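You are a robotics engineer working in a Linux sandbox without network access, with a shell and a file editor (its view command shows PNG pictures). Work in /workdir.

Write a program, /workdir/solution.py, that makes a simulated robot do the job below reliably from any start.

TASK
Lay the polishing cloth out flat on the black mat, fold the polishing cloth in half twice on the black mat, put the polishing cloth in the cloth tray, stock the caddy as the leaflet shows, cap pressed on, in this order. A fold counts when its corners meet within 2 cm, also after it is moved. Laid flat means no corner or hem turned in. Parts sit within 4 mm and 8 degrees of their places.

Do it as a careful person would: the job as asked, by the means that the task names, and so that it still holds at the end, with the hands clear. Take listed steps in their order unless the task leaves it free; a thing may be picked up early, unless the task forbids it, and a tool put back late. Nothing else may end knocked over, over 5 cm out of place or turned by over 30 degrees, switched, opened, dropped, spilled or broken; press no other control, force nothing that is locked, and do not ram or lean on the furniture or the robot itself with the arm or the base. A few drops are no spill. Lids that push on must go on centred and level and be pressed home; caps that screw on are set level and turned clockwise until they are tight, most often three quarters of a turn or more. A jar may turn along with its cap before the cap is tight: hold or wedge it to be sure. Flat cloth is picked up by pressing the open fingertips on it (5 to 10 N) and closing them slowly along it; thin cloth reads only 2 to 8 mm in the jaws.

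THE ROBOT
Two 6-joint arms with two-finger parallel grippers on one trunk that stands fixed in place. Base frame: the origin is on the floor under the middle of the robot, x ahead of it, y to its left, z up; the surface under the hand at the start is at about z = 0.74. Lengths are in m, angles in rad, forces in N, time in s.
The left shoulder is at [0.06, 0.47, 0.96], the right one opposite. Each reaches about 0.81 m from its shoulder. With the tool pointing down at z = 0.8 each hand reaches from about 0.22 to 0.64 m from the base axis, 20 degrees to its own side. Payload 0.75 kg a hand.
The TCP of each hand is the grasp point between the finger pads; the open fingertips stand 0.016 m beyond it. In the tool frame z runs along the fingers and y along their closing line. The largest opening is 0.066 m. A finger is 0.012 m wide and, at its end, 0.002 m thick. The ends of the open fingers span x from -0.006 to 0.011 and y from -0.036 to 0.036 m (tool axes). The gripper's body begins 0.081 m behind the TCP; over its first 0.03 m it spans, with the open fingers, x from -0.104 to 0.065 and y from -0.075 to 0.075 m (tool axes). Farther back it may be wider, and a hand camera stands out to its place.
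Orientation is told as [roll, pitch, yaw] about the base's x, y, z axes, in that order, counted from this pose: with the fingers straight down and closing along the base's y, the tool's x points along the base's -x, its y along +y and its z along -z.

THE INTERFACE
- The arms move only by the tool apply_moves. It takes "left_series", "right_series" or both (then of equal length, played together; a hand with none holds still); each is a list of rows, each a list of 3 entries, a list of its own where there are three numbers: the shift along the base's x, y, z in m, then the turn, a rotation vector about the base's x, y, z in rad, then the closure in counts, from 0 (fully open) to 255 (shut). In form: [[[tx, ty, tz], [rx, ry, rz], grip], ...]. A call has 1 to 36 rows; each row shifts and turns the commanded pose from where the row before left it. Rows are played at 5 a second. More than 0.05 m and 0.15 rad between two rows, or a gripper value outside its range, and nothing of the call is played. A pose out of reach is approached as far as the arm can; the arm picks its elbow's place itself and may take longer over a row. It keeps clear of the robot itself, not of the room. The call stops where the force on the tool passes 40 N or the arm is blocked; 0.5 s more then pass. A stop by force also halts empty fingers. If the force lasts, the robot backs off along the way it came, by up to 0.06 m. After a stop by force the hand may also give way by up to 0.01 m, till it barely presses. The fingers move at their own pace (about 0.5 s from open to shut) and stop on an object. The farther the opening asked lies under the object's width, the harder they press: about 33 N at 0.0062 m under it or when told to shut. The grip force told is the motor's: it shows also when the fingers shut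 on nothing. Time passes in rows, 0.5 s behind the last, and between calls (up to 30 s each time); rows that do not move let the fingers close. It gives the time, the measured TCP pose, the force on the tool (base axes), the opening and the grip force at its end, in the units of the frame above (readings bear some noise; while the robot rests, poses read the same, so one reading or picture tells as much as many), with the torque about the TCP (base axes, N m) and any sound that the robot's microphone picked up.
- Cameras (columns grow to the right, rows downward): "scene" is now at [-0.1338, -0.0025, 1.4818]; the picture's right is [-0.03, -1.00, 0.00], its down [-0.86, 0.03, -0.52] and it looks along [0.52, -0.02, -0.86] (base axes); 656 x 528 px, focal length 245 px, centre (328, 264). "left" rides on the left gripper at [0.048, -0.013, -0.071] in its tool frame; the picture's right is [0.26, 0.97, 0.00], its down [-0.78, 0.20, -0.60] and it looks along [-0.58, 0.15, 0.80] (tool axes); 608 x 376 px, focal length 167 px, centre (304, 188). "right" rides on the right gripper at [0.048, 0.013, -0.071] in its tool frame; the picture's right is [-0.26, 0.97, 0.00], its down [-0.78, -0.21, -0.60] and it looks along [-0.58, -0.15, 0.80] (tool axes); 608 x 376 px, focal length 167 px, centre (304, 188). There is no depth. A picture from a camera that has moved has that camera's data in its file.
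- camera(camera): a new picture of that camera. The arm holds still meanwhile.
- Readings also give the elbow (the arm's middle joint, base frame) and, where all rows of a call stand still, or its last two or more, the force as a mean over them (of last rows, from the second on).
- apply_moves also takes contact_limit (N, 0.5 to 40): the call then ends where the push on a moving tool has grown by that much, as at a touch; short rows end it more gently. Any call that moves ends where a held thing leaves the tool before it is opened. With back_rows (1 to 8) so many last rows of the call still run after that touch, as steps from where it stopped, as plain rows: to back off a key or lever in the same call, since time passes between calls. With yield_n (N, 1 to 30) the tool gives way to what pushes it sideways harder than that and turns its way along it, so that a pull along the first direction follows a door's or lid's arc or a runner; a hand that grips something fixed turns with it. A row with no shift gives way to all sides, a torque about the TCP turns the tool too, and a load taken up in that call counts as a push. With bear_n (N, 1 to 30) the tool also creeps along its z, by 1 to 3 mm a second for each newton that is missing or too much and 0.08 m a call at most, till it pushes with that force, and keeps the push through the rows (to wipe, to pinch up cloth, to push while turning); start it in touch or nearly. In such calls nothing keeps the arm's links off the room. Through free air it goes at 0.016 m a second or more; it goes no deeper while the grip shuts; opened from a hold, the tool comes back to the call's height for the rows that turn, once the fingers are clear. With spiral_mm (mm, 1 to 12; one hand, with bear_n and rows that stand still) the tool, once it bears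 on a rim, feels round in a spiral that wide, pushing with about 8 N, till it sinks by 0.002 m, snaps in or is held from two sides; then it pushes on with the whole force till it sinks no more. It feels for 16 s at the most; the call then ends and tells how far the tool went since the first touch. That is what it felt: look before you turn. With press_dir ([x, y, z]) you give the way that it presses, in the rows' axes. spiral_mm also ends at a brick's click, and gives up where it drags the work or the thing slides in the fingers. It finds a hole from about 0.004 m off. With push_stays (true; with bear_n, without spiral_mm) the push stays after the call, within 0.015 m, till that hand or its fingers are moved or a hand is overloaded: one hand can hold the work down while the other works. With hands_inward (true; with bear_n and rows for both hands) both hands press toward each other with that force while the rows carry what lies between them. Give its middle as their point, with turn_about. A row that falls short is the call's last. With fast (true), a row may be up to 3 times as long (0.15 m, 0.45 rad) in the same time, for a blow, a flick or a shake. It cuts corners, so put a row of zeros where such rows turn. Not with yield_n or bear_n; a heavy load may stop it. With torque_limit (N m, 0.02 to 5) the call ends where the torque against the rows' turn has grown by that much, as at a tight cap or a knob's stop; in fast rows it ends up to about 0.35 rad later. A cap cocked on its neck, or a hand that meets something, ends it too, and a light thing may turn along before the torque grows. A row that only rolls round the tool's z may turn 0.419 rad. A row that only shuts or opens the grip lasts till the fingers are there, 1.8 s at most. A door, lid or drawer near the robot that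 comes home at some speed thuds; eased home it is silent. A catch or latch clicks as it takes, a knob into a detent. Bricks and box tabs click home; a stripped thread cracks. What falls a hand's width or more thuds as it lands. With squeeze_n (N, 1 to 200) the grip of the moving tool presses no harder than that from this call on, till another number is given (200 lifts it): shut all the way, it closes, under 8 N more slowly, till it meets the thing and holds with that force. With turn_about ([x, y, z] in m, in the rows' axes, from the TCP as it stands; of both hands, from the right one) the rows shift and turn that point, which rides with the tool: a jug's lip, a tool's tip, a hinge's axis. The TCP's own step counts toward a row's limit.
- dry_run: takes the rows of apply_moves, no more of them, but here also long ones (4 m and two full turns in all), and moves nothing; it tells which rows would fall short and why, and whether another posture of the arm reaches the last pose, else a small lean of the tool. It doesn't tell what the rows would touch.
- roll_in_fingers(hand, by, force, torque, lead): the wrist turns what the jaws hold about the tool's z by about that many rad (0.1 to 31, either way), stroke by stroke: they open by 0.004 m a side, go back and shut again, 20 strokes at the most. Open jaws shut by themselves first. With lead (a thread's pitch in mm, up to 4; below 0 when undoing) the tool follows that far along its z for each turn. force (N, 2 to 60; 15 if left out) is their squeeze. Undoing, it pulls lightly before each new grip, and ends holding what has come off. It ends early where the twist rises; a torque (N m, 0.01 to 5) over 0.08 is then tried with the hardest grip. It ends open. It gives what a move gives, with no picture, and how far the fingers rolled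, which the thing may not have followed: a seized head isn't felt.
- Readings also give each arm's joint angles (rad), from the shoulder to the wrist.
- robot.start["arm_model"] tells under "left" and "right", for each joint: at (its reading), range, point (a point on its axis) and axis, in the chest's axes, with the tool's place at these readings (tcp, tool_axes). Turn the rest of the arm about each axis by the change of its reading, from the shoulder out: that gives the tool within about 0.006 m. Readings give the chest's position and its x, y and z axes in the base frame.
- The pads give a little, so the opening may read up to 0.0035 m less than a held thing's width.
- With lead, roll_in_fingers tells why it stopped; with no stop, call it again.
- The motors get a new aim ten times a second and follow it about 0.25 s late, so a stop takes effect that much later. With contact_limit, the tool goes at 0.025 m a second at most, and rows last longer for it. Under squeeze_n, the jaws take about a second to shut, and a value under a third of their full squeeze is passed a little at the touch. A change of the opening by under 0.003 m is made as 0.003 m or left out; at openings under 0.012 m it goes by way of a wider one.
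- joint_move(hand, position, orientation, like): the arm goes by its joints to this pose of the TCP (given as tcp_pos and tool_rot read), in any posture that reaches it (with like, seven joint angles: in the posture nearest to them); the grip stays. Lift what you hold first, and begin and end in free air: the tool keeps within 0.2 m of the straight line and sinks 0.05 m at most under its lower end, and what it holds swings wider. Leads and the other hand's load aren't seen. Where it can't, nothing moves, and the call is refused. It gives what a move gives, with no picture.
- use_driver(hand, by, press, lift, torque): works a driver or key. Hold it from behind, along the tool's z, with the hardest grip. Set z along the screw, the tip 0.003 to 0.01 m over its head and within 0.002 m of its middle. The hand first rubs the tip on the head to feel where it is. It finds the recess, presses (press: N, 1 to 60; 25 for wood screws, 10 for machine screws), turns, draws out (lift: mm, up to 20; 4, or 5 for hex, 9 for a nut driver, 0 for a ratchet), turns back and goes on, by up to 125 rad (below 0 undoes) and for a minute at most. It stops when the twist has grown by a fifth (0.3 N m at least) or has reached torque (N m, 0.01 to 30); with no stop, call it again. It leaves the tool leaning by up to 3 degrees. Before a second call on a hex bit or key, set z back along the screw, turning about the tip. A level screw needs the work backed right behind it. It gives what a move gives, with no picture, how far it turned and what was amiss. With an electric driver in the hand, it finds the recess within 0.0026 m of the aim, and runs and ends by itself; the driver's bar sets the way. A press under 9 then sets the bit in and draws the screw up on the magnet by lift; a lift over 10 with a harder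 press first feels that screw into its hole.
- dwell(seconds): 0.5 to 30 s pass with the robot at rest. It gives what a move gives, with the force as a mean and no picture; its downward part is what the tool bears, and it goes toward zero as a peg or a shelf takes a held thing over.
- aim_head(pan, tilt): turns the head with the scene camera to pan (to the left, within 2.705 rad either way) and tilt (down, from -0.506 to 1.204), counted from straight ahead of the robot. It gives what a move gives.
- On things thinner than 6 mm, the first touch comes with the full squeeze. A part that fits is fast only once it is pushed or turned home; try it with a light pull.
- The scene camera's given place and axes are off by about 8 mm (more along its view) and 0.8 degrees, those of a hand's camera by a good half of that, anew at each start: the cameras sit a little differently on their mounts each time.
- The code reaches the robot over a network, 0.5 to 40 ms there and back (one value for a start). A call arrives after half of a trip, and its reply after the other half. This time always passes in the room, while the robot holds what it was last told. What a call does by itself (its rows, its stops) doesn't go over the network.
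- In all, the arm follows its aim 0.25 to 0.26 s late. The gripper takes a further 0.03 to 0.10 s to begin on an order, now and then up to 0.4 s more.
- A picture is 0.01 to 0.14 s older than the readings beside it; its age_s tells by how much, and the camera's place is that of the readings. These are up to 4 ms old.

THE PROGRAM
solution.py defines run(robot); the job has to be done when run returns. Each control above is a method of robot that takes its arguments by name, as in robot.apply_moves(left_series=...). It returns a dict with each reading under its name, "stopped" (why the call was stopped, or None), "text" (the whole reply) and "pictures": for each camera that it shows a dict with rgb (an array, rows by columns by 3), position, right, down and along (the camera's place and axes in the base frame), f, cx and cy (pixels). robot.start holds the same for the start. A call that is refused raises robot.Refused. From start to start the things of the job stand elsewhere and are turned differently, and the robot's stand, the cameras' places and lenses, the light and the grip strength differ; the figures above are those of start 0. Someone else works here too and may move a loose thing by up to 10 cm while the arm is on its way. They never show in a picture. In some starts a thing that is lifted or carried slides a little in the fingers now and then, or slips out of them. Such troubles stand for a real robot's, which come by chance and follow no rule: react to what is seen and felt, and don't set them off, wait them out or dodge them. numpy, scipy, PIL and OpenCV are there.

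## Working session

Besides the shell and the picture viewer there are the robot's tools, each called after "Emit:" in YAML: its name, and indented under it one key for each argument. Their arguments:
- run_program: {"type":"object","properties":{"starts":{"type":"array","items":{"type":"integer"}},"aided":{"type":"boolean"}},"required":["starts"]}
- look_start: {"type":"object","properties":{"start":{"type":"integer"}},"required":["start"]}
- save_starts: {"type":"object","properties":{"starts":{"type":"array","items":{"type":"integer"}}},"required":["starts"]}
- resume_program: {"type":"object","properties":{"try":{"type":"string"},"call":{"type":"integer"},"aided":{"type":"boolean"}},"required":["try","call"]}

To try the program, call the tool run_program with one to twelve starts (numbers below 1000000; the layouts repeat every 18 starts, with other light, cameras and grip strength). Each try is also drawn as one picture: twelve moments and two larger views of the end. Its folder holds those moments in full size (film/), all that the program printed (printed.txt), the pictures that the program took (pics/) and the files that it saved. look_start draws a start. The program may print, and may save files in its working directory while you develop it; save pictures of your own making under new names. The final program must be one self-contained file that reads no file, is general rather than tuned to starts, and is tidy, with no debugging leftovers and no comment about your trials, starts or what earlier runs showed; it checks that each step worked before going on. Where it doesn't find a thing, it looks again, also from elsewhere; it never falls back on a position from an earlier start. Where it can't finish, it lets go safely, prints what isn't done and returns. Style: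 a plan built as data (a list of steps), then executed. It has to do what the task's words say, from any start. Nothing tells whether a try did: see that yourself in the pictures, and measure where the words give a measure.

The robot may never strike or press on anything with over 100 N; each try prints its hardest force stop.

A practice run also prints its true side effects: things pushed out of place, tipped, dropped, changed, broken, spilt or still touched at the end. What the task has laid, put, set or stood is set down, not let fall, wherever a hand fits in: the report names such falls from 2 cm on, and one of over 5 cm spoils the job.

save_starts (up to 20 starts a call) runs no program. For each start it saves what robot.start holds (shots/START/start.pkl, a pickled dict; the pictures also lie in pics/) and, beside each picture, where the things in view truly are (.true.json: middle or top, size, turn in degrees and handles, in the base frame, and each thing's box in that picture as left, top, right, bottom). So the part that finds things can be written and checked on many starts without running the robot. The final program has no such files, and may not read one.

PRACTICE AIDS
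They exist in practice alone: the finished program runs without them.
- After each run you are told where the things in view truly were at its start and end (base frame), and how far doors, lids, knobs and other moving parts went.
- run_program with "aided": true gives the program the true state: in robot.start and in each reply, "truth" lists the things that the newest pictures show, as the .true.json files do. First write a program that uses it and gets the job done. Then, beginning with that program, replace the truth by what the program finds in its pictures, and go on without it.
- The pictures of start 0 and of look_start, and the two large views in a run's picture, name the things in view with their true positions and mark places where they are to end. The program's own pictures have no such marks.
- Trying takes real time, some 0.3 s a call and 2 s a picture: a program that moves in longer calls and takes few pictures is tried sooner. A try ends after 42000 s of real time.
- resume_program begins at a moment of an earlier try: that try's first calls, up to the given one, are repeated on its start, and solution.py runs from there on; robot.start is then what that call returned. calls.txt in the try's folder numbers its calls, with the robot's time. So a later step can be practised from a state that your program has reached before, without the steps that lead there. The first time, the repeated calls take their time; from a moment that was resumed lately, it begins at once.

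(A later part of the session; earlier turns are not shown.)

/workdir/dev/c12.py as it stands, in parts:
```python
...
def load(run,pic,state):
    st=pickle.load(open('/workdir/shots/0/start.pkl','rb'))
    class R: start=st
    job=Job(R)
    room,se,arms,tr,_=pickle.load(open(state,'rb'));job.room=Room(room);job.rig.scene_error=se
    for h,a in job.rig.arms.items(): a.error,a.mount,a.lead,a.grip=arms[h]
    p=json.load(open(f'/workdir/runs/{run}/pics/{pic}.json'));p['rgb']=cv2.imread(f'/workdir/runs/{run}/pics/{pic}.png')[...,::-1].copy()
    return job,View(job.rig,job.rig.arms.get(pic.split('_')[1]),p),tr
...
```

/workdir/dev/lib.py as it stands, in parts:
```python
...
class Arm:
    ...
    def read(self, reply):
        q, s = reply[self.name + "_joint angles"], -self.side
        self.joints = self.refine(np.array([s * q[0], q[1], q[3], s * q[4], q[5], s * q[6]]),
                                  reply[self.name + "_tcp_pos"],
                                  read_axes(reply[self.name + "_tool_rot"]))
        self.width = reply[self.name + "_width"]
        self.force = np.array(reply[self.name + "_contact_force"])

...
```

Emit:
run_program:
  starts: [558,576,560,578,557,575,594,596,546,547,548,550]
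  aided: true

```text
start 558: the program ran to its end; ended at 435 s after 317 calls; force stops 0; side effects: none; picture: runs/157_start558/film.png
truly, at the start (base frame, m): polishing cloth middle [0.363, 0.294, 0.754], its own corners [[0.311, 0.366, 0.741], [0.277, 0.201, 0.745], [0.458, 0.208, 0.755], [0.456, 0.375, 0.741]], 37% lying open; black mat top [0.455, -0.05, 0.742], turned -90.0 degrees; cloth tray top [0.365, -0.395, 0.744], turned -90.0 degrees; cleaning caddy middle [0.516, 0.227, 0.757], turned -81.0 degrees; dropper bottle middle [0.533, -0.288, 0.78], turned 96.0 degrees; dust blower middle [0.644, -0.338, 0.797], turned 45.0 degrees; swab tube middle [0.545, -0.378, 0.78], turned -37.0 degrees; dropper cap middle [0.367, -0.574, 0.75], turned 5.0 degrees; cloth tray middle [0.365, -0.395, 0.752], turned -90.0 degrees
truly, at the end (base frame, m): polishing cloth middle [0.372, -0.395, 0.75], its own corners [[0.31, -0.322, 0.752], [0.306, -0.32, 0.745], [0.304, -0.316, 0.752], [0.302, -0.322, 0.751]], 27% lying open; black mat top [0.455, -0.05, 0.742], turned -90.0 degrees; cloth tray top [0.365, -0.395, 0.744], turned -90.0 degrees; cleaning caddy middle [0.515, 0.266, 0.756], turned -81.0 degrees; dropper bottle middle [0.533, -0.288, 0.78], turned 96.0 degrees; dust blower middle [0.644, -0.338, 0.797], turned 45.0 degrees; swab tube middle [0.545, -0.378, 0.78], turned -37.0 degrees; dropper cap middle [0.367, -0.574, 0.75], turned 5.0 degrees; cloth tray middle [0.365, -0.395, 0.752], turned -90.0 degrees
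V0 | F-4,-2,0,-1 | F-11,6,-3,-1 | F-1,4,-5,-1 | flat6 | 136 131 | 136 132 | turn@178 4,3 | t-1/7 | dz-1.8 | s0.1 | f2@287 x 3 -1 7 y 4 4 -16 W22 | w8.7 | tray@317 x -2 -4 4 y 4 -2 -2 W8 | []

start 576: the program ran to its end; ended at 455 s after 318 calls; force stops 0; side effects: none; picture: runs/157_start576/film.png
truly, at the start (base frame, m): polishing cloth middle [0.363, 0.294, 0.754], its own corners [[0.311, 0.366, 0.741], [0.277, 0.201, 0.745], [0.458, 0.208, 0.755], [0.456, 0.375, 0.741]], 37% lying open; black mat top [0.455, -0.05, 0.742], turned -90.0 degrees; cloth tray top [0.365, -0.395, 0.744], turned -90.0 degrees; cleaning caddy middle [0.516, 0.227, 0.757], turned -81.0 degrees; dropper bottle middle [0.533, -0.288, 0.78], turned 96.0 degrees; dust blower middle [0.644, -0.338, 0.797], turned 45.0 degrees; swab tube middle [0.545, -0.378, 0.78], turned -37.0 degrees; dropper cap middle [0.367, -0.574, 0.75], turned 5.0 degrees; cloth tray middle [0.365, -0.395, 0.752], turned -90.0 degrees
truly, at the end (base frame, m): polishing cloth middle [0.383, -0.39, 0.75], its own corners [[0.317, -0.312, 0.751], [0.322, -0.31, 0.745], [0.321, -0.31, 0.75], [0.316, -0.318, 0.749]], 27% lying open; black mat top [0.455, -0.05, 0.742], turned -90.0 degrees; cloth tray top [0.365, -0.395, 0.744], turned -90.0 degrees; cleaning caddy middle [0.518, 0.261, 0.756], turned -80.0 degrees; dropper bottle middle [0.533, -0.288, 0.78], turned 96.0 degrees; dust blower middle [0.644, -0.338, 0.797], turned 45.0 degrees; swab tube middle [0.545, -0.378, 0.78], turned -37.0 degrees; dropper cap middle [0.367, -0.574, 0.75], turned 5.0 degrees; cloth tray middle [0.365, -0.395, 0.752], turned -90.0 degrees
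V0 | N-17,-8,-1,1 | F0,-3,-2,1 | F-5,5,-4,3 | flat6 | 135 131 | 134 135 | turn@179 4,1 | t1/9 | dz-2.3 | s0.0 | f2@287 x 3 -6 3 y 2 6 -1 W12 | w10.8 | tray@318 x -1 -6 -5 y 0 -8 -2 W11 | []

start 560: the program ran to its end; ended at 440 s after 310 calls; force stops 0; side effects: none; picture: runs/157_start560/film.png
truly, at the start (base frame, m): polishing cloth middle [0.363, 0.294, 0.754], its own corners [[0.311, 0.366, 0.741], [0.277, 0.201, 0.745], [0.458, 0.208, 0.755], [0.456, 0.375, 0.741]], 37% lying open; black mat top [0.455, -0.05, 0.742], turned -90.0 degrees; cloth tray top [0.396, -0.436, 0.744], turned -90.0 degrees; cleaning caddy middle [0.557, 0.181, 0.757], turned -103.0 degrees; dropper bottle middle [0.67, -0.318, 0.78], turned 177.0 degrees; dust blower middle [0.609, -0.573, 0.797], turned 76.0 degrees; swab tube middle [0.404, -0.581, 0.78], turned -71.0 degrees; dropper cap middle [0.636, -0.372, 0.75], turned -178.0 degrees; cloth tray middle [0.396, -0.436, 0.752], turned -90.0 degrees
truly, at the end (base frame, m): polishing cloth middle [0.401, -0.437, 0.751], its own corners [[0.334, -0.361, 0.75], [0.336, -0.364, 0.745], [0.335, -0.361, 0.749], [0.333, -0.365, 0.749]], 25% lying open; black mat top [0.455, -0.05, 0.742], turned -90.0 degrees; cloth tray top [0.396, -0.436, 0.744], turned -90.0 degrees; cleaning caddy middle [0.558, 0.266, 0.756], turned -103.0 degrees; dropper bottle middle [0.67, -0.318, 0.78], turned 177.0 degrees; dust blower middle [0.609, -0.573, 0.797], turned 76.0 degrees; swab tube middle [0.404, -0.581, 0.78], turned -71.0 degrees; dropper cap middle [0.636, -0.372, 0.75], turned -178.0 degrees; cloth tray middle [0.396, -0.436, 0.752], turned -90.0 degrees
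V0 | F-7,-3,-2,-2 | F-11,5,-5,1 | F-2,1,-7,-1 | flat6 | 136 126 | 123 132 | turn@177 6,6 | t-5/8 | dz-2.2 | s0.1 | f2@279 x 6 -3 -1 y 2 7 0 W10 | w9.9 | tray@310 x -1 -3 -2 y 3 -1 3 W6 | []

start 578: the program ran to its end; ended at 448 s after 318 calls; force stops 0; side effects: none; picture: runs/157_start578/film.png
truly, at the start (base frame, m): polishing cloth middle [0.363, 0.294, 0.754], its own corners [[0.311, 0.366, 0.741], [0.277, 0.201, 0.745], [0.458, 0.208, 0.755], [0.456, 0.375, 0.741]], 37% lying open; black mat top [0.455, -0.05, 0.742], turned -90.0 degrees; cloth tray top [0.396, -0.436, 0.744], turned -90.0 degrees; cleaning caddy middle [0.557, 0.181, 0.757], turned -103.0 degrees; dropper bottle middle [0.67, -0.318, 0.78], turned 177.0 degrees; dust blower middle [0.609, -0.573, 0.797], turned 76.0 degrees; swab tube middle [0.404, -0.581, 0.78], turned -71.0 degrees; dropper cap middle [0.636, -0.372, 0.75], turned -178.0 degrees; cloth tray middle [0.396, -0.436, 0.752], turned -90.0 degrees
truly, at the end (base frame, m): polishing cloth middle [0.398, -0.439, 0.75], its own corners [[0.325, -0.379, 0.753], [0.33, -0.365, 0.745], [0.328, -0.361, 0.751], [0.321, -0.379, 0.749]], 28% lying open; black mat top [0.455, -0.05, 0.742], turned -90.0 degrees; cloth tray top [0.396, -0.436, 0.744], turned -90.0 degrees; cleaning caddy middle [0.555, 0.267, 0.756], turned -105.0 degrees; dropper bottle middle [0.67, -0.318, 0.78], turned 177.0 degrees; dust blower middle [0.609, -0.573, 0.797], turned 76.0 degrees; swab tube middle [0.404, -0.581, 0.78], turned -71.0 degrees; dropper cap middle [0.636, -0.372, 0.75], turned -178.0 degrees; cloth tray middle [0.396, -0.436, 0.752], turned -90.0 degrees
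V1 | N-14,-1,-2,-2 | F-3,-5,-1,-2 | F-9,3,-5,5 | flat6 | 136 129 | 135 133 | turn@183 7,4 | t-3/8 | dz-2.7 | s0.0 | f2@288 x 4 -16 -8 y 3 7 -8 W20 | w3.5 | tray@318 x -2 -9 -5 y 4 -14 -14 W19 | []

start 557: the program ran to its end; ended at 450 s after 319 calls; force stops 0; side effects: none; picture: runs/157_start557/film.png
truly, at the start (base frame, m): polishing cloth middle [0.363, 0.294, 0.754], its own corners [[0.311, 0.366, 0.741], [0.277, 0.201, 0.745], [0.458, 0.208, 0.755], [0.456, 0.375, 0.741]], 37% lying open; black mat top [0.455, -0.05, 0.742], turned -90.0 degrees; cloth tray top [0.405, -0.427, 0.744], turned -105.0 degrees; cleaning caddy middle [0.559, 0.204, 0.757], turned 107.0 degrees; dropper bottle middle [0.753, -0.406, 0.78], turned -103.0 degrees; dust blower middle [0.599, -0.289, 0.797], turned 49.0 degrees; swab tube middle [0.665, -0.5, 0.78], turned 71.0 degrees; dropper cap middle [0.749, -0.347, 0.75], turned 21.0 degrees; cloth tray middle [0.405, -0.427, 0.752], turned -105.0 degrees
truly, at the end (base frame, m): polishing cloth middle [0.403, -0.433, 0.749], its own corners [[0.347, -0.348, 0.749], [0.357, -0.345, 0.745], [0.357, -0.339, 0.75], [0.351, -0.348, 0.748]], 27% lying open; black mat top [0.455, -0.05, 0.742], turned -90.0 degrees; cloth tray top [0.405, -0.427, 0.744], turned -105.0 degrees; cleaning caddy middle [0.561, 0.265, 0.756], turned 108.0 degrees; dropper bottle middle [0.753, -0.406, 0.78], turned -103.0 degrees; dust blower middle [0.599, -0.289, 0.797], turned 49.0 degrees; swab tube middle [0.665, -0.5, 0.78], turned 71.0 degrees; dropper cap middle [0.749, -0.347, 0.75], turned 21.0 degrees; cloth tray middle [0.405, -0.427, 0.752], turned -105.0 degrees
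V0 | F-3,-6,-3,-1 | F-10,2,-3,2 | F1,4,-6,0 | flat6 | 136 130 | 137 124 | turn@178 4,4 | t-0/7 | dz-2.5 | s0.1 | f2@288 x 4 -4 3 y 4 6 0 W9 | w8.1 | tray@319 x 0 -6 -10 y 6 -3 -3 W13 | []

start 575: the program ran to its end; ended at 462 s after 309 calls; force stops 0; side effects: none; picture: runs/157_start575/film.png
truly, at the start (base frame, m): polishing cloth middle [0.363, 0.294, 0.754], its own corners [[0.311, 0.366, 0.741], [0.277, 0.201, 0.745], [0.458, 0.208, 0.755], [0.456, 0.375, 0.741]], 37% lying open; black mat top [0.455, -0.05, 0.742], turned -90.0 degrees; cloth tray top [0.405, -0.427, 0.744], turned -105.0 degrees; cleaning caddy middle [0.559, 0.204, 0.757], turned 107.0 degrees; dropper bottle middle [0.753, -0.406, 0.78], turned -103.0 degrees; dust blower middle [0.599, -0.289, 0.797], turned 49.0 degrees; swab tube middle [0.665, -0.5, 0.78], turned 71.0 degrees; dropper cap middle [0.749, -0.347, 0.75], turned 21.0 degrees; cloth tray middle [0.405, -0.427, 0.752], turned -105.0 degrees
truly, at the end (base frame, m): polishing cloth middle [0.4, -0.427, 0.75], its own corners [[0.356, -0.342, 0.754], [0.352, -0.34, 0.745], [0.354, -0.332, 0.751], [0.346, -0.343, 0.75]], 28% lying open; black mat top [0.455, -0.05, 0.742], turned -90.0 degrees; cloth tray top [0.405, -0.427, 0.744], turned -105.0 degrees; cleaning caddy middle [0.559, 0.267, 0.756], turned 106.0 degrees; dropper bottle middle [0.753, -0.406, 0.78], turned -103.0 degrees; dust blower middle [0.599, -0.289, 0.797], turned 49.0 degrees; swab tube middle [0.665, -0.5, 0.78], turned 71.0 degrees; dropper cap middle [0.749, -0.347, 0.75], turned 21.0 degrees; cloth tray middle [0.405, -0.427, 0.752], turned -105.0 degrees
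V0 | N-36,1,-3,3 | F-7,-7,-1,0 | N-16,3,-2,2 | F-3,2,-9,6 | flat6 | 135 131 | 135 133 | turn@173 7,6 | t0/8 | dz-1.4 | s0.0 | f2@279 x 7 -3 5 y 2 5 -9 W16 | w7.8 | tray@309 x 2 -6 4 y 8 -3 -2 W14 | []

start 594: the program ran to its end; ended at 413 s after 301 calls; force stops 0; side effects: none; picture: runs/157_start594/film.png
truly, at the start (base frame, m): polishing cloth middle [0.363, 0.294, 0.754], its own corners [[0.311, 0.366, 0.741], [0.277, 0.201, 0.745], [0.458, 0.208, 0.755], [0.456, 0.375, 0.741]], 37% lying open; black mat top [0.455, -0.05, 0.742], turned -90.0 degrees; cloth tray top [0.365, -0.395, 0.744], turned -90.0 degrees; cleaning caddy middle [0.516, 0.227, 0.757], turned -81.0 degrees; dropper bottle middle [0.533, -0.288, 0.78], turned 96.0 degrees; dust blower middle [0.644, -0.338, 0.797], turned 45.0 degrees; swab tube middle [0.545, -0.378, 0.78], turned -37.0 degrees; dropper cap middle [0.367, -0.574, 0.75], turned 5.0 degrees; cloth tray middle [0.365, -0.395, 0.752], turned -90.0 degrees
truly, at the end (base frame, m): polishing cloth middle [0.368, -0.395, 0.749], its own corners [[0.309, -0.329, 0.751], [0.295, -0.316, 0.745], [0.296, -0.313, 0.752], [0.302, -0.329, 0.749]], 28% lying open; black mat top [0.455, -0.05, 0.742], turned -90.0 degrees; cloth tray top [0.365, -0.395, 0.744], turned -90.0 degrees; cleaning caddy middle [0.518, 0.262, 0.756], turned -82.0 degrees; dropper bottle middle [0.533, -0.288, 0.78], turned 96.0 degrees; dust blower middle [0.644, -0.338, 0.797], turned 45.0 degrees; swab tube middle [0.545, -0.378, 0.78], turned -37.0 degrees; dropper cap middle [0.367, -0.574, 0.75], turned 5.0 degrees; cloth tray middle [0.365, -0.395, 0.752], turned -90.0 degrees
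V1 | F-7,-11,-2,2 | N-13,-2,0,0 | F-1,2,-7,4 | flat6 | 137 120 | 132 134 | turn@173 6,5 | t0/8 | dz-1.8 | s0.1 | f2@271 x 6 -8 0 y 0 -10 -29 W30 | w4.4 | tray@301 x 1 7 14 y 3 -13 -13 W21 | []

start 596: the program ran to its end; ended at 431 s after 312 calls; force stops 0; side effects: none; picture: runs/157_start596/film.png
truly, at the start (base frame, m): polishing cloth middle [0.363, 0.294, 0.754], its own corners [[0.311, 0.366, 0.741], [0.277, 0.201, 0.745], [0.458, 0.208, 0.755], [0.456, 0.375, 0.741]], 37% lying open; black mat top [0.455, -0.05, 0.742], turned -90.0 degrees; cloth tray top [0.396, -0.436, 0.744], turned -90.0 degrees; cleaning caddy middle [0.557, 0.181, 0.757], turned -103.0 degrees; dropper bottle middle [0.67, -0.318, 0.78], turned 177.0 degrees; dust blower middle [0.609, -0.573, 0.797], turned 76.0 degrees; swab tube middle [0.404, -0.581, 0.78], turned -71.0 degrees; dropper cap middle [0.636, -0.372, 0.75], turned -178.0 degrees; cloth tray middle [0.396, -0.436, 0.752], turned -90.0 degrees
truly, at the end (base frame, m): polishing cloth middle [0.406, -0.431, 0.749], its own corners [[0.349, -0.359, 0.752], [0.337, -0.351, 0.745], [0.334, -0.35, 0.753], [0.343, -0.364, 0.75]], 29% lying open; black mat top [0.455, -0.05, 0.742], turned -90.0 degrees; cloth tray top [0.396, -0.436, 0.744], turned -90.0 degrees; cleaning caddy middle [0.557, 0.266, 0.756], turned -103.0 degrees; dropper bottle middle [0.67, -0.318, 0.78], turned 177.0 degrees; dust blower middle [0.609, -0.573, 0.797], turned 76.0 degrees; swab tube middle [0.404, -0.581, 0.78], turned -71.0 degrees; dropper cap middle [0.636, -0.372, 0.75], turned -178.0 degrees; cloth tray middle [0.396, -0.436, 0.752], turned -90.0 degrees
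V1 | F-7,1,-13,-4 | F-8,-6,-3,-8 | F-10,-6,-4,1 | flat6 | 137 120 | 134 133 | turn@180 7,4 | t-0/8 | dz-2.4 | s0.1 | f2@282 x 2 -11 4 y 3 -10 -26 W29 | w3.5 | tray@312 x -3 6 12 y 1 -13 -8 W18 | []

start 546: the program ran to its end; ended at 360 s after 262 calls; force stops 0; side effects: none; picture: runs/157_start546/film.png
truly, at the start (base frame, m): polishing cloth middle [0.333, 0.284, 0.739], its own corners [[0.195, 0.444, 0.712], [0.194, 0.141, 0.707], [0.476, 0.131, 0.744], [0.481, 0.433, 0.741]], 100% lying open; black mat top [0.455, -0.05, 0.742], turned -90.0 degrees; cloth tray top [0.365, -0.395, 0.744], turned -90.0 degrees; cleaning caddy middle [0.591, 0.314, 0.756], turned 40.0 degrees; dropper bottle middle [0.611, -0.399, 0.78], turned -141.0 degrees; dust blower middle [0.501, -0.579, 0.797], turned -57.0 degrees; swab tube middle [0.602, -0.299, 0.78], turned -66.0 degrees; dropper cap middle [0.647, -0.464, 0.75], turned -48.0 degrees; cloth tray middle [0.365, -0.395, 0.752], turned -90.0 degrees
truly, at the end (base frame, m): polishing cloth middle [0.377, -0.39, 0.749], its own corners [[0.312, -0.318, 0.75], [0.314, -0.308, 0.745], [0.317, -0.304, 0.748], [0.315, -0.314, 0.748]], 27% lying open; black mat top [0.455, -0.05, 0.742], turned -90.0 degrees; cloth tray top [0.365, -0.395, 0.744], turned -90.0 degrees; cleaning caddy middle [0.591, 0.314, 0.756], turned 40.0 degrees; dropper bottle middle [0.611, -0.399, 0.78], turned -141.0 degrees; dust blower middle [0.501, -0.579, 0.797], turned -57.0 degrees; swab tube middle [0.602, -0.299, 0.78], turned -66.0 degrees; dropper cap middle [0.647, -0.464, 0.75], turned -48.0 degrees; cloth tray middle [0.365, -0.395, 0.752], turned -90.0 degrees
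V0 | F2,2,-3,1 | flat4 | 136 132 | 134 135 | turn@128 6,4 | t-0/8 | dz-1.8 | s0.0 | f2@232 x 4 -5 -6 y -2 -1 -10 W13 | w8.6 | tray@262 x 3 1 -2 y 4 -6 -10 W15 | []

start 547: the program ran to its end; ended at 375 s after 267 calls; force stops 0; side effects: none; picture: runs/157_start547/film.png
truly, at the start (base frame, m): polishing cloth middle [0.383, 0.274, 0.742], its own corners [[0.263, 0.46, 0.741], [0.201, 0.164, 0.74], [0.495, 0.096, 0.744], [0.547, 0.388, 0.775]], 100% lying open; black mat top [0.455, -0.05, 0.742], turned -90.0 degrees; cloth tray top [0.373, -0.416, 0.744], turned -93.0 degrees; cleaning caddy middle [0.571, 0.316, 0.756], turned 100.0 degrees; dropper bottle middle [0.59, -0.338, 0.78], turned 133.0 degrees; dust blower middle [0.572, -0.589, 0.797], turned -32.0 degrees; swab tube middle [0.599, -0.509, 0.78], turned -102.0 degrees; dropper cap middle [0.652, -0.345, 0.75], turned -81.0 degrees; cloth tray middle [0.373, -0.416, 0.752], turned -93.0 degrees
truly, at the end (base frame, m): polishing cloth middle [0.381, -0.415, 0.749], its own corners [[0.323, -0.335, 0.75], [0.308, -0.344, 0.745], [0.308, -0.34, 0.748], [0.317, -0.34, 0.749]], 27% lying open; black mat top [0.455, -0.05, 0.742], turned -90.0 degrees; cloth tray top [0.373, -0.416, 0.744], turned -93.0 degrees; cleaning caddy middle [0.571, 0.316, 0.756], turned 100.0 degrees; dropper bottle middle [0.59, -0.338, 0.78], turned 133.0 degrees; dust blower middle [0.572, -0.589, 0.797], turned -32.0 degrees; swab tube middle [0.599, -0.509, 0.78], turned -102.0 degrees; dropper cap middle [0.652, -0.345, 0.75], turned -81.0 degrees; cloth tray middle [0.373, -0.416, 0.752], turned -93.0 degrees
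V1 | F2,4,-1,1 | flat4 | 135 130 | 136 136 | turn@129 4,5 | t-3/7 | dz-1.2 | s0.2 | f2@235 x 5 2 7 y -1 -8 -19 W21 | w10.9 | tray@267 x 0 9 15 y 4 4 9 W18 | []

start 548: the program ran to its end; ended at 383 s after 276 calls; force stops 0; side effects: none; picture: runs/157_start548/film.png
truly, at the start (base frame, m): polishing cloth middle [0.363, 0.347, 0.741], its own corners [[0.224, 0.52, 0.741], [0.193, 0.219, 0.736], [0.493, 0.181, 0.742], [0.525, 0.482, 0.741]], 100% lying open; black mat top [0.455, -0.05, 0.742], turned -90.0 degrees; cloth tray top [0.375, -0.396, 0.744], turned -87.0 degrees; cleaning caddy middle [0.609, 0.339, 0.756], turned 52.0 degrees; dropper bottle middle [0.566, -0.418, 0.78], turned 56.0 degrees; dust blower middle [0.505, -0.565, 0.797], turned -72.0 degrees; swab tube middle [0.727, -0.376, 0.78], turned 8.0 degrees; dropper cap middle [0.556, -0.346, 0.75], turned 36.0 degrees; cloth tray middle [0.375, -0.396, 0.752], turned -87.0 degrees
truly, at the end (base frame, m): polishing cloth middle [0.372, -0.401, 0.748], its own corners [[0.306, -0.339, 0.751], [0.299, -0.32, 0.745], [0.301, -0.318, 0.747], [0.313, -0.33, 0.749]], 28% lying open; black mat top [0.455, -0.05, 0.742], turned -90.0 degrees; cloth tray top [0.375, -0.396, 0.744], turned -87.0 degrees; cleaning caddy middle [0.609, 0.339, 0.756], turned 52.0 degrees; dropper bottle middle [0.566, -0.418, 0.78], turned 56.0 degrees; dust blower middle [0.505, -0.565, 0.797], turned -72.0 degrees; swab tube middle [0.727, -0.376, 0.78], turned 8.0 degrees; dropper cap middle [0.556, -0.346, 0.75], turned 36.0 degrees; cloth tray middle [0.375, -0.396, 0.752], turned -87.0 degrees
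V1 | F3,0,-2,5 | flat5 | 126 122 | 136 134 | turn@148 4,4 | t-4/7 | dz-0.6 | s0.0 | f2@246 x 4 -4 -3 y -1 -18 -28 W29 | w3.2 | tray@276 x 2 14 7 y 2 -10 -19 W22 | []

start 550: the program ran to its end; ended at 353 s after 258 calls; force stops 0; side effects: none; picture: runs/157_start550/film.png
truly, at the start (base frame, m): polishing cloth middle [0.418, 0.292, 0.743], its own corners [[0.298, 0.476, 0.741], [0.238, 0.181, 0.741], [0.534, 0.117, 0.744], [0.588, 0.389, 0.744]], 100% lying open; black mat top [0.455, -0.05, 0.742], turned -90.0 degrees; cloth tray top [0.408, -0.408, 0.744], turned -95.0 degrees; cleaning caddy middle [0.598, 0.298, 0.756], turned 126.0 degrees; dropper bottle middle [0.617, -0.411, 0.78], turned 164.0 degrees; dust blower middle [0.481, -0.591, 0.797], turned -20.0 degrees; swab tube middle [0.666, -0.576, 0.78], turned 98.0 degrees; dropper cap middle [0.685, -0.323, 0.75], turned 83.0 degrees; cloth tray middle [0.408, -0.408, 0.752], turned -95.0 degrees
truly, at the end (base frame, m): polishing cloth middle [0.404, -0.417, 0.749], its own corners [[0.339, -0.342, 0.749], [0.332, -0.348, 0.745], [0.331, -0.342, 0.747], [0.336, -0.344, 0.749]], 26% lying open; black mat top [0.455, -0.05, 0.742], turned -90.0 degrees; cloth tray top [0.408, -0.408, 0.744], turned -95.0 degrees; cleaning caddy middle [0.598, 0.298, 0.756], turned 126.0 degrees; dropper bottle middle [0.617, -0.411, 0.78], turned 164.0 degrees; dust blower middle [0.481, -0.591, 0.797], turned -20.0 degrees; swab tube middle [0.666, -0.576, 0.78], turned 98.0 degrees; dropper cap middle [0.685, -0.323, 0.75], turned 83.0 degrees; cloth tray middle [0.408, -0.408, 0.752], turned -95.0 degrees
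V1 | F-3,-12,-4,7 | F-2,-1,0,5 | flat4 | 130 133 | 135 136 | turn@130 5,4 | t-5/5 | dz-1.8 | s0.2 | f2@226 x 5 0 4 y 0 -4 -13 W14 | w3.0 | tray@258 x -1 4 7 y 6 4 6 W10 | []
```

```bash
cd /workdir; python3 dev/r15.py '157*'; python3 dev/r16.py '157*' | tail -3; cat > dev/r17.py <<'E'
import sys,glob,pickle,numpy as np
np.set_printoptions(precision=1,suppress=True,linewidth=200)
A=[]
print('   V | L3 lift | L4 lift | sight-L2 | hem | tip-land | low-tip smooth | L3 smooth | L4 smooth | low release | L3-tip end | L4-tip end')
for d in sorted(sum([glob.glob('runs/'+p) for p in sys.argv[1:]],[]),key=lambda d:open(d+'/printed.txt').read().split('V')[1][:1]):
    try: R=pickle.load(open(d+'/res.pkl','rb'))
    except Exception: continue
    g=lambda tag,st=None:[r for r in R if r['tag']==tag and (st is None or r['stage']==st)]
    if not g('end','f2') or not g('held'): continue
    c=lambda r:r['c'][[1,2,3,0]]*1e3
    l,q,hm,h,m,e=g('lifted')[-1],g('sighted')[-1],g('hem')[-1],g('held')[-1],g('smooth')[-1],g('end','f2')[-1]
    lo=lambda r:c(r)[:2,:2].mean(0); T=lambda r:r['L']*1e3
    parts=[c(l)[2]-T(l),c(l)[3]-T(l),(q['extra'][0]*1e3-c(q)[1])[:1],[hm['extra']*1e3],(T(m)-h['extra']*1e3)[:2],lo(m)-T(m)[:2],c(m)[2]-T(m),c(m)[3]-T(m),lo(e)-lo(m),(c(e)[2]-T(m))[:2],(c(e)[3]-T(m))[:2]]
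    V=open(d+'/printed.txt').read().split('V')[1][:1]
    print(d[-3:],V,'|'.join(' '.join('%3.0f'%x for x in v) for v in parts)); A.append((V,np.concatenate(parts)))
for V in sorted({v for v,_ in A}):
    for f in (np.mean,np.std):
        a=f([x for v,x in A if v==V],0); print('   ',V,'|'.join(' '.join('%3.0f'%x for x in v) for v in np.split(a,np.cumsum([len(p) for p in parts])[:-1])))
E
python3 dev/r17.py '157*'
```

```text
157 546  6   4  -2 |  -5   3 | -46 -42 |   4  -3 |  43  39 |  42  30 |   4  -2 |  -7  -0 |  -8  -9 |   5  13  15
157 547  7   5  -2 |  -4  -1 | -41 -45 |  -4  14 |  36  51 |  41  40 |   5  -1 |  -1  -7 |   4 -19 |   5  21  18
157 548  8   3  -2 |  -4   2 | -46 -54 |   5  24 |  46  60 |  47  50 |   4  -1 |  -6 -18 |  -5 -28 |   7  29  22
157 550 10   4  -0 |  -5  -1 | -43 -44 |   2   5 |  42  45 |  46  36 |   5  -0 |  -3  -4 |   1 -13 |   5  14  10
157 557 17   3   3 |  -4   2 | -44 -39 |   5   4 |  43  47 |  50  41 |   4   4 |  -6   4 |   1  -2 |   5   9  13
157 558  0   1   3 |  -3  -2 | -42 -37 |   0  -3 |  40  36 |  48  16 |   3   4 |  -3   2 |   6 -18 |   7  22   8
157 560  2   5   3 |  -6   1 | -36 -37 |   4  -1 |  33  42 |  35  35 |   6   2 |  -6   6 |  -4  -1 |   6  10   6
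157 575 17   6   2 |  -7  -1 | -41 -36 |  -1  -1 |  33  39 |  41  26 |   7   2 |  -7   4 |   2 -10 |   7  16  14
157 576  0   1   1 |  -4   2 | -44 -37 |   2  -2 |  38  39 |  47  32 |   3   2 |  -8   5 |   2  -2 |   7  12  11
157 578  2   2   3 |  -5   5 | -43 -45 |   1   3 |  26  53 |  34  38 |   4   3 | -18   5 | -10 -10 |  13  20  19
157 594  0   5  -1 |  -6   1 | -46 -47 |  -1   8 |  34  45 |  43  26 |   6   0 | -11 -10 |  -3 -29 |   6  30  21
157 596  2   3   2 |  -6   4 | -41 -44 |  -5  14 |  24  47 |  39  31 |   2   3 | -12 -12 |   3 -27 |   7  29  18
           L2-L1    |L4-L3 bef|tip-low  |low moved|L3-tip   |L4-tip   |L2-L1 end|L3-low   |L4-low   | dz   W tray
plain 4
[  4.   -1.5  -4.5   0.7 -43.9 -46.4   1.7   9.8  41.6  48.9  43.9  39.2   4.5  -1.   -4.   -7.3  -1.7 -17.    5.5  19.4  16.3]
[0.7 0.9 0.5 1.8 2.2 4.7 3.6 9.9 3.4 7.9 2.4 7.4 0.5 0.7 2.6 6.5 4.9 6.9 0.9 6.3 4.4]
crumpled 8
[  3.2   2.   -5.1   1.5 -41.9 -40.2   0.7   2.8  34.   43.6  42.2  30.7   4.4   2.5  -8.7   0.6  -0.5 -12.4   7.2  18.6  13.8]
[ 1.8  1.3  1.3  2.2  2.9  3.9  2.9  5.7  6.1  5.1  5.6  7.5  1.7  1.2  4.5  6.7  4.6 10.6  2.3  7.5  4.8]
f2: top-low, L4-L3, L2-L1 | pick | tow | tray | w
[ -4.   -8.    6.2 -11.9   4.4   1.4   0.7  -0.    0.1   0.5   0.2   0.2  -3.4   5.2  -5.    8.9  -1.   -0.7  -6.8  -2.9   1.3  -2.4   3.7   0.9   6.9]
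[4.2 8.4 4.1 4.6 1.4 2.  1.  0.5 1.3 0.6 0.6 0.4 3.9 3.  3.2 3.1 1.5 0.9 6.7 6.5 4.4 4.7 2.2 1.7 3. ]
   V | L3 lift | L4 lift | sight-L2 | hem | tip-land | low-tip smooth | L3 smooth | L4 smooth | low release | L3-tip end | L4-tip end
557 0 -48  29  11|-51  29   2|  3| -2|  2   2| 45  38| 37  37  14| 41  29  10| -0   0| 39  43| 46  37
546 0 -47  31   3|-38  30   9| -1| -0| -0  -1| 51  39| 38  36   7| 38  27  16| -1  -0| 43  39| 42  30
558 0 -46  29  10|-37  27  10|  3| -1| -1  -4| 44  38| 37  34  15| 36  20  26| -1  -0| 40  40| 49  20
575 0 -43  26   9|-40  24   7|  1| -0| -1  -1| 41  37| 33  32  20| 40  24  14| -0  -1| 34  41| 42  27
560 0 -44  28  11|-37  29  12|  3|  4|  2  -2| 40  38| 31  34  21| 30  29  20| -2  -0| 32  44| 34  37
576 0 -44  32   4|-44  35   2|  1|  3|  1  -2| 47  36| 37  35  19| 42  32  18| -2   0| 38  42| 47  35
594 1 -42  27   1|-42  21  -1|  3| -2| -1   0| 47  49| 37  27  16| 44  14   3| -1   5| 35  44| 43  25
548 1 -38  30  -6|-25  34 -13|  2| -7|  2   2| 46  57| 35  35   1| 40  23  16|  3  16| 43  56| 44  46
596 1 -37  24  14|-36  24   2|  3|  1|  0   0| 39  48| 26  27  22| 37  13  22| -4   9| 24  46| 39  30
578 1 -44  28  11|-41  14  -6|  3|  0|  1  -1| 47  43| 30  33  25| 39   3  21| -4   5| 25  53| 33  38
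550 1 -44  32   5|-39  29   4| -1| -2|  2   0| 44  41| 38  30  19| 41  21  15| -1   7| 40  44| 44  35
547 1 -46  25  10|-39  24   5| -0| -2|  1  -0| 38  49| 34  35  18| 36  23  22| -3   9| 35  51| 40  40
    0 -45  29   8|-41  29   7|  2|  0|  0  -1| 45  38| 36  35  16| 38  27  17| -1   0| 38  41| 43  31
    0   2   2   3|  5   3   4|  1|  2|  1   2|  4   1|  2   2   5|  4   4   5|  1   0|  4   2|  5   6
    1 -42  28   6|-37  25  -1|  2| -2|  1   0| 44  48| 33  31  17| 40  16  17| -2   8| 34  49| 40  36
    1   3   3   7|  6   6   6|  1|  3|  1   1|  4   5|  4   3   8|  3   7   6|  2   4|  7   5|  4   7
```

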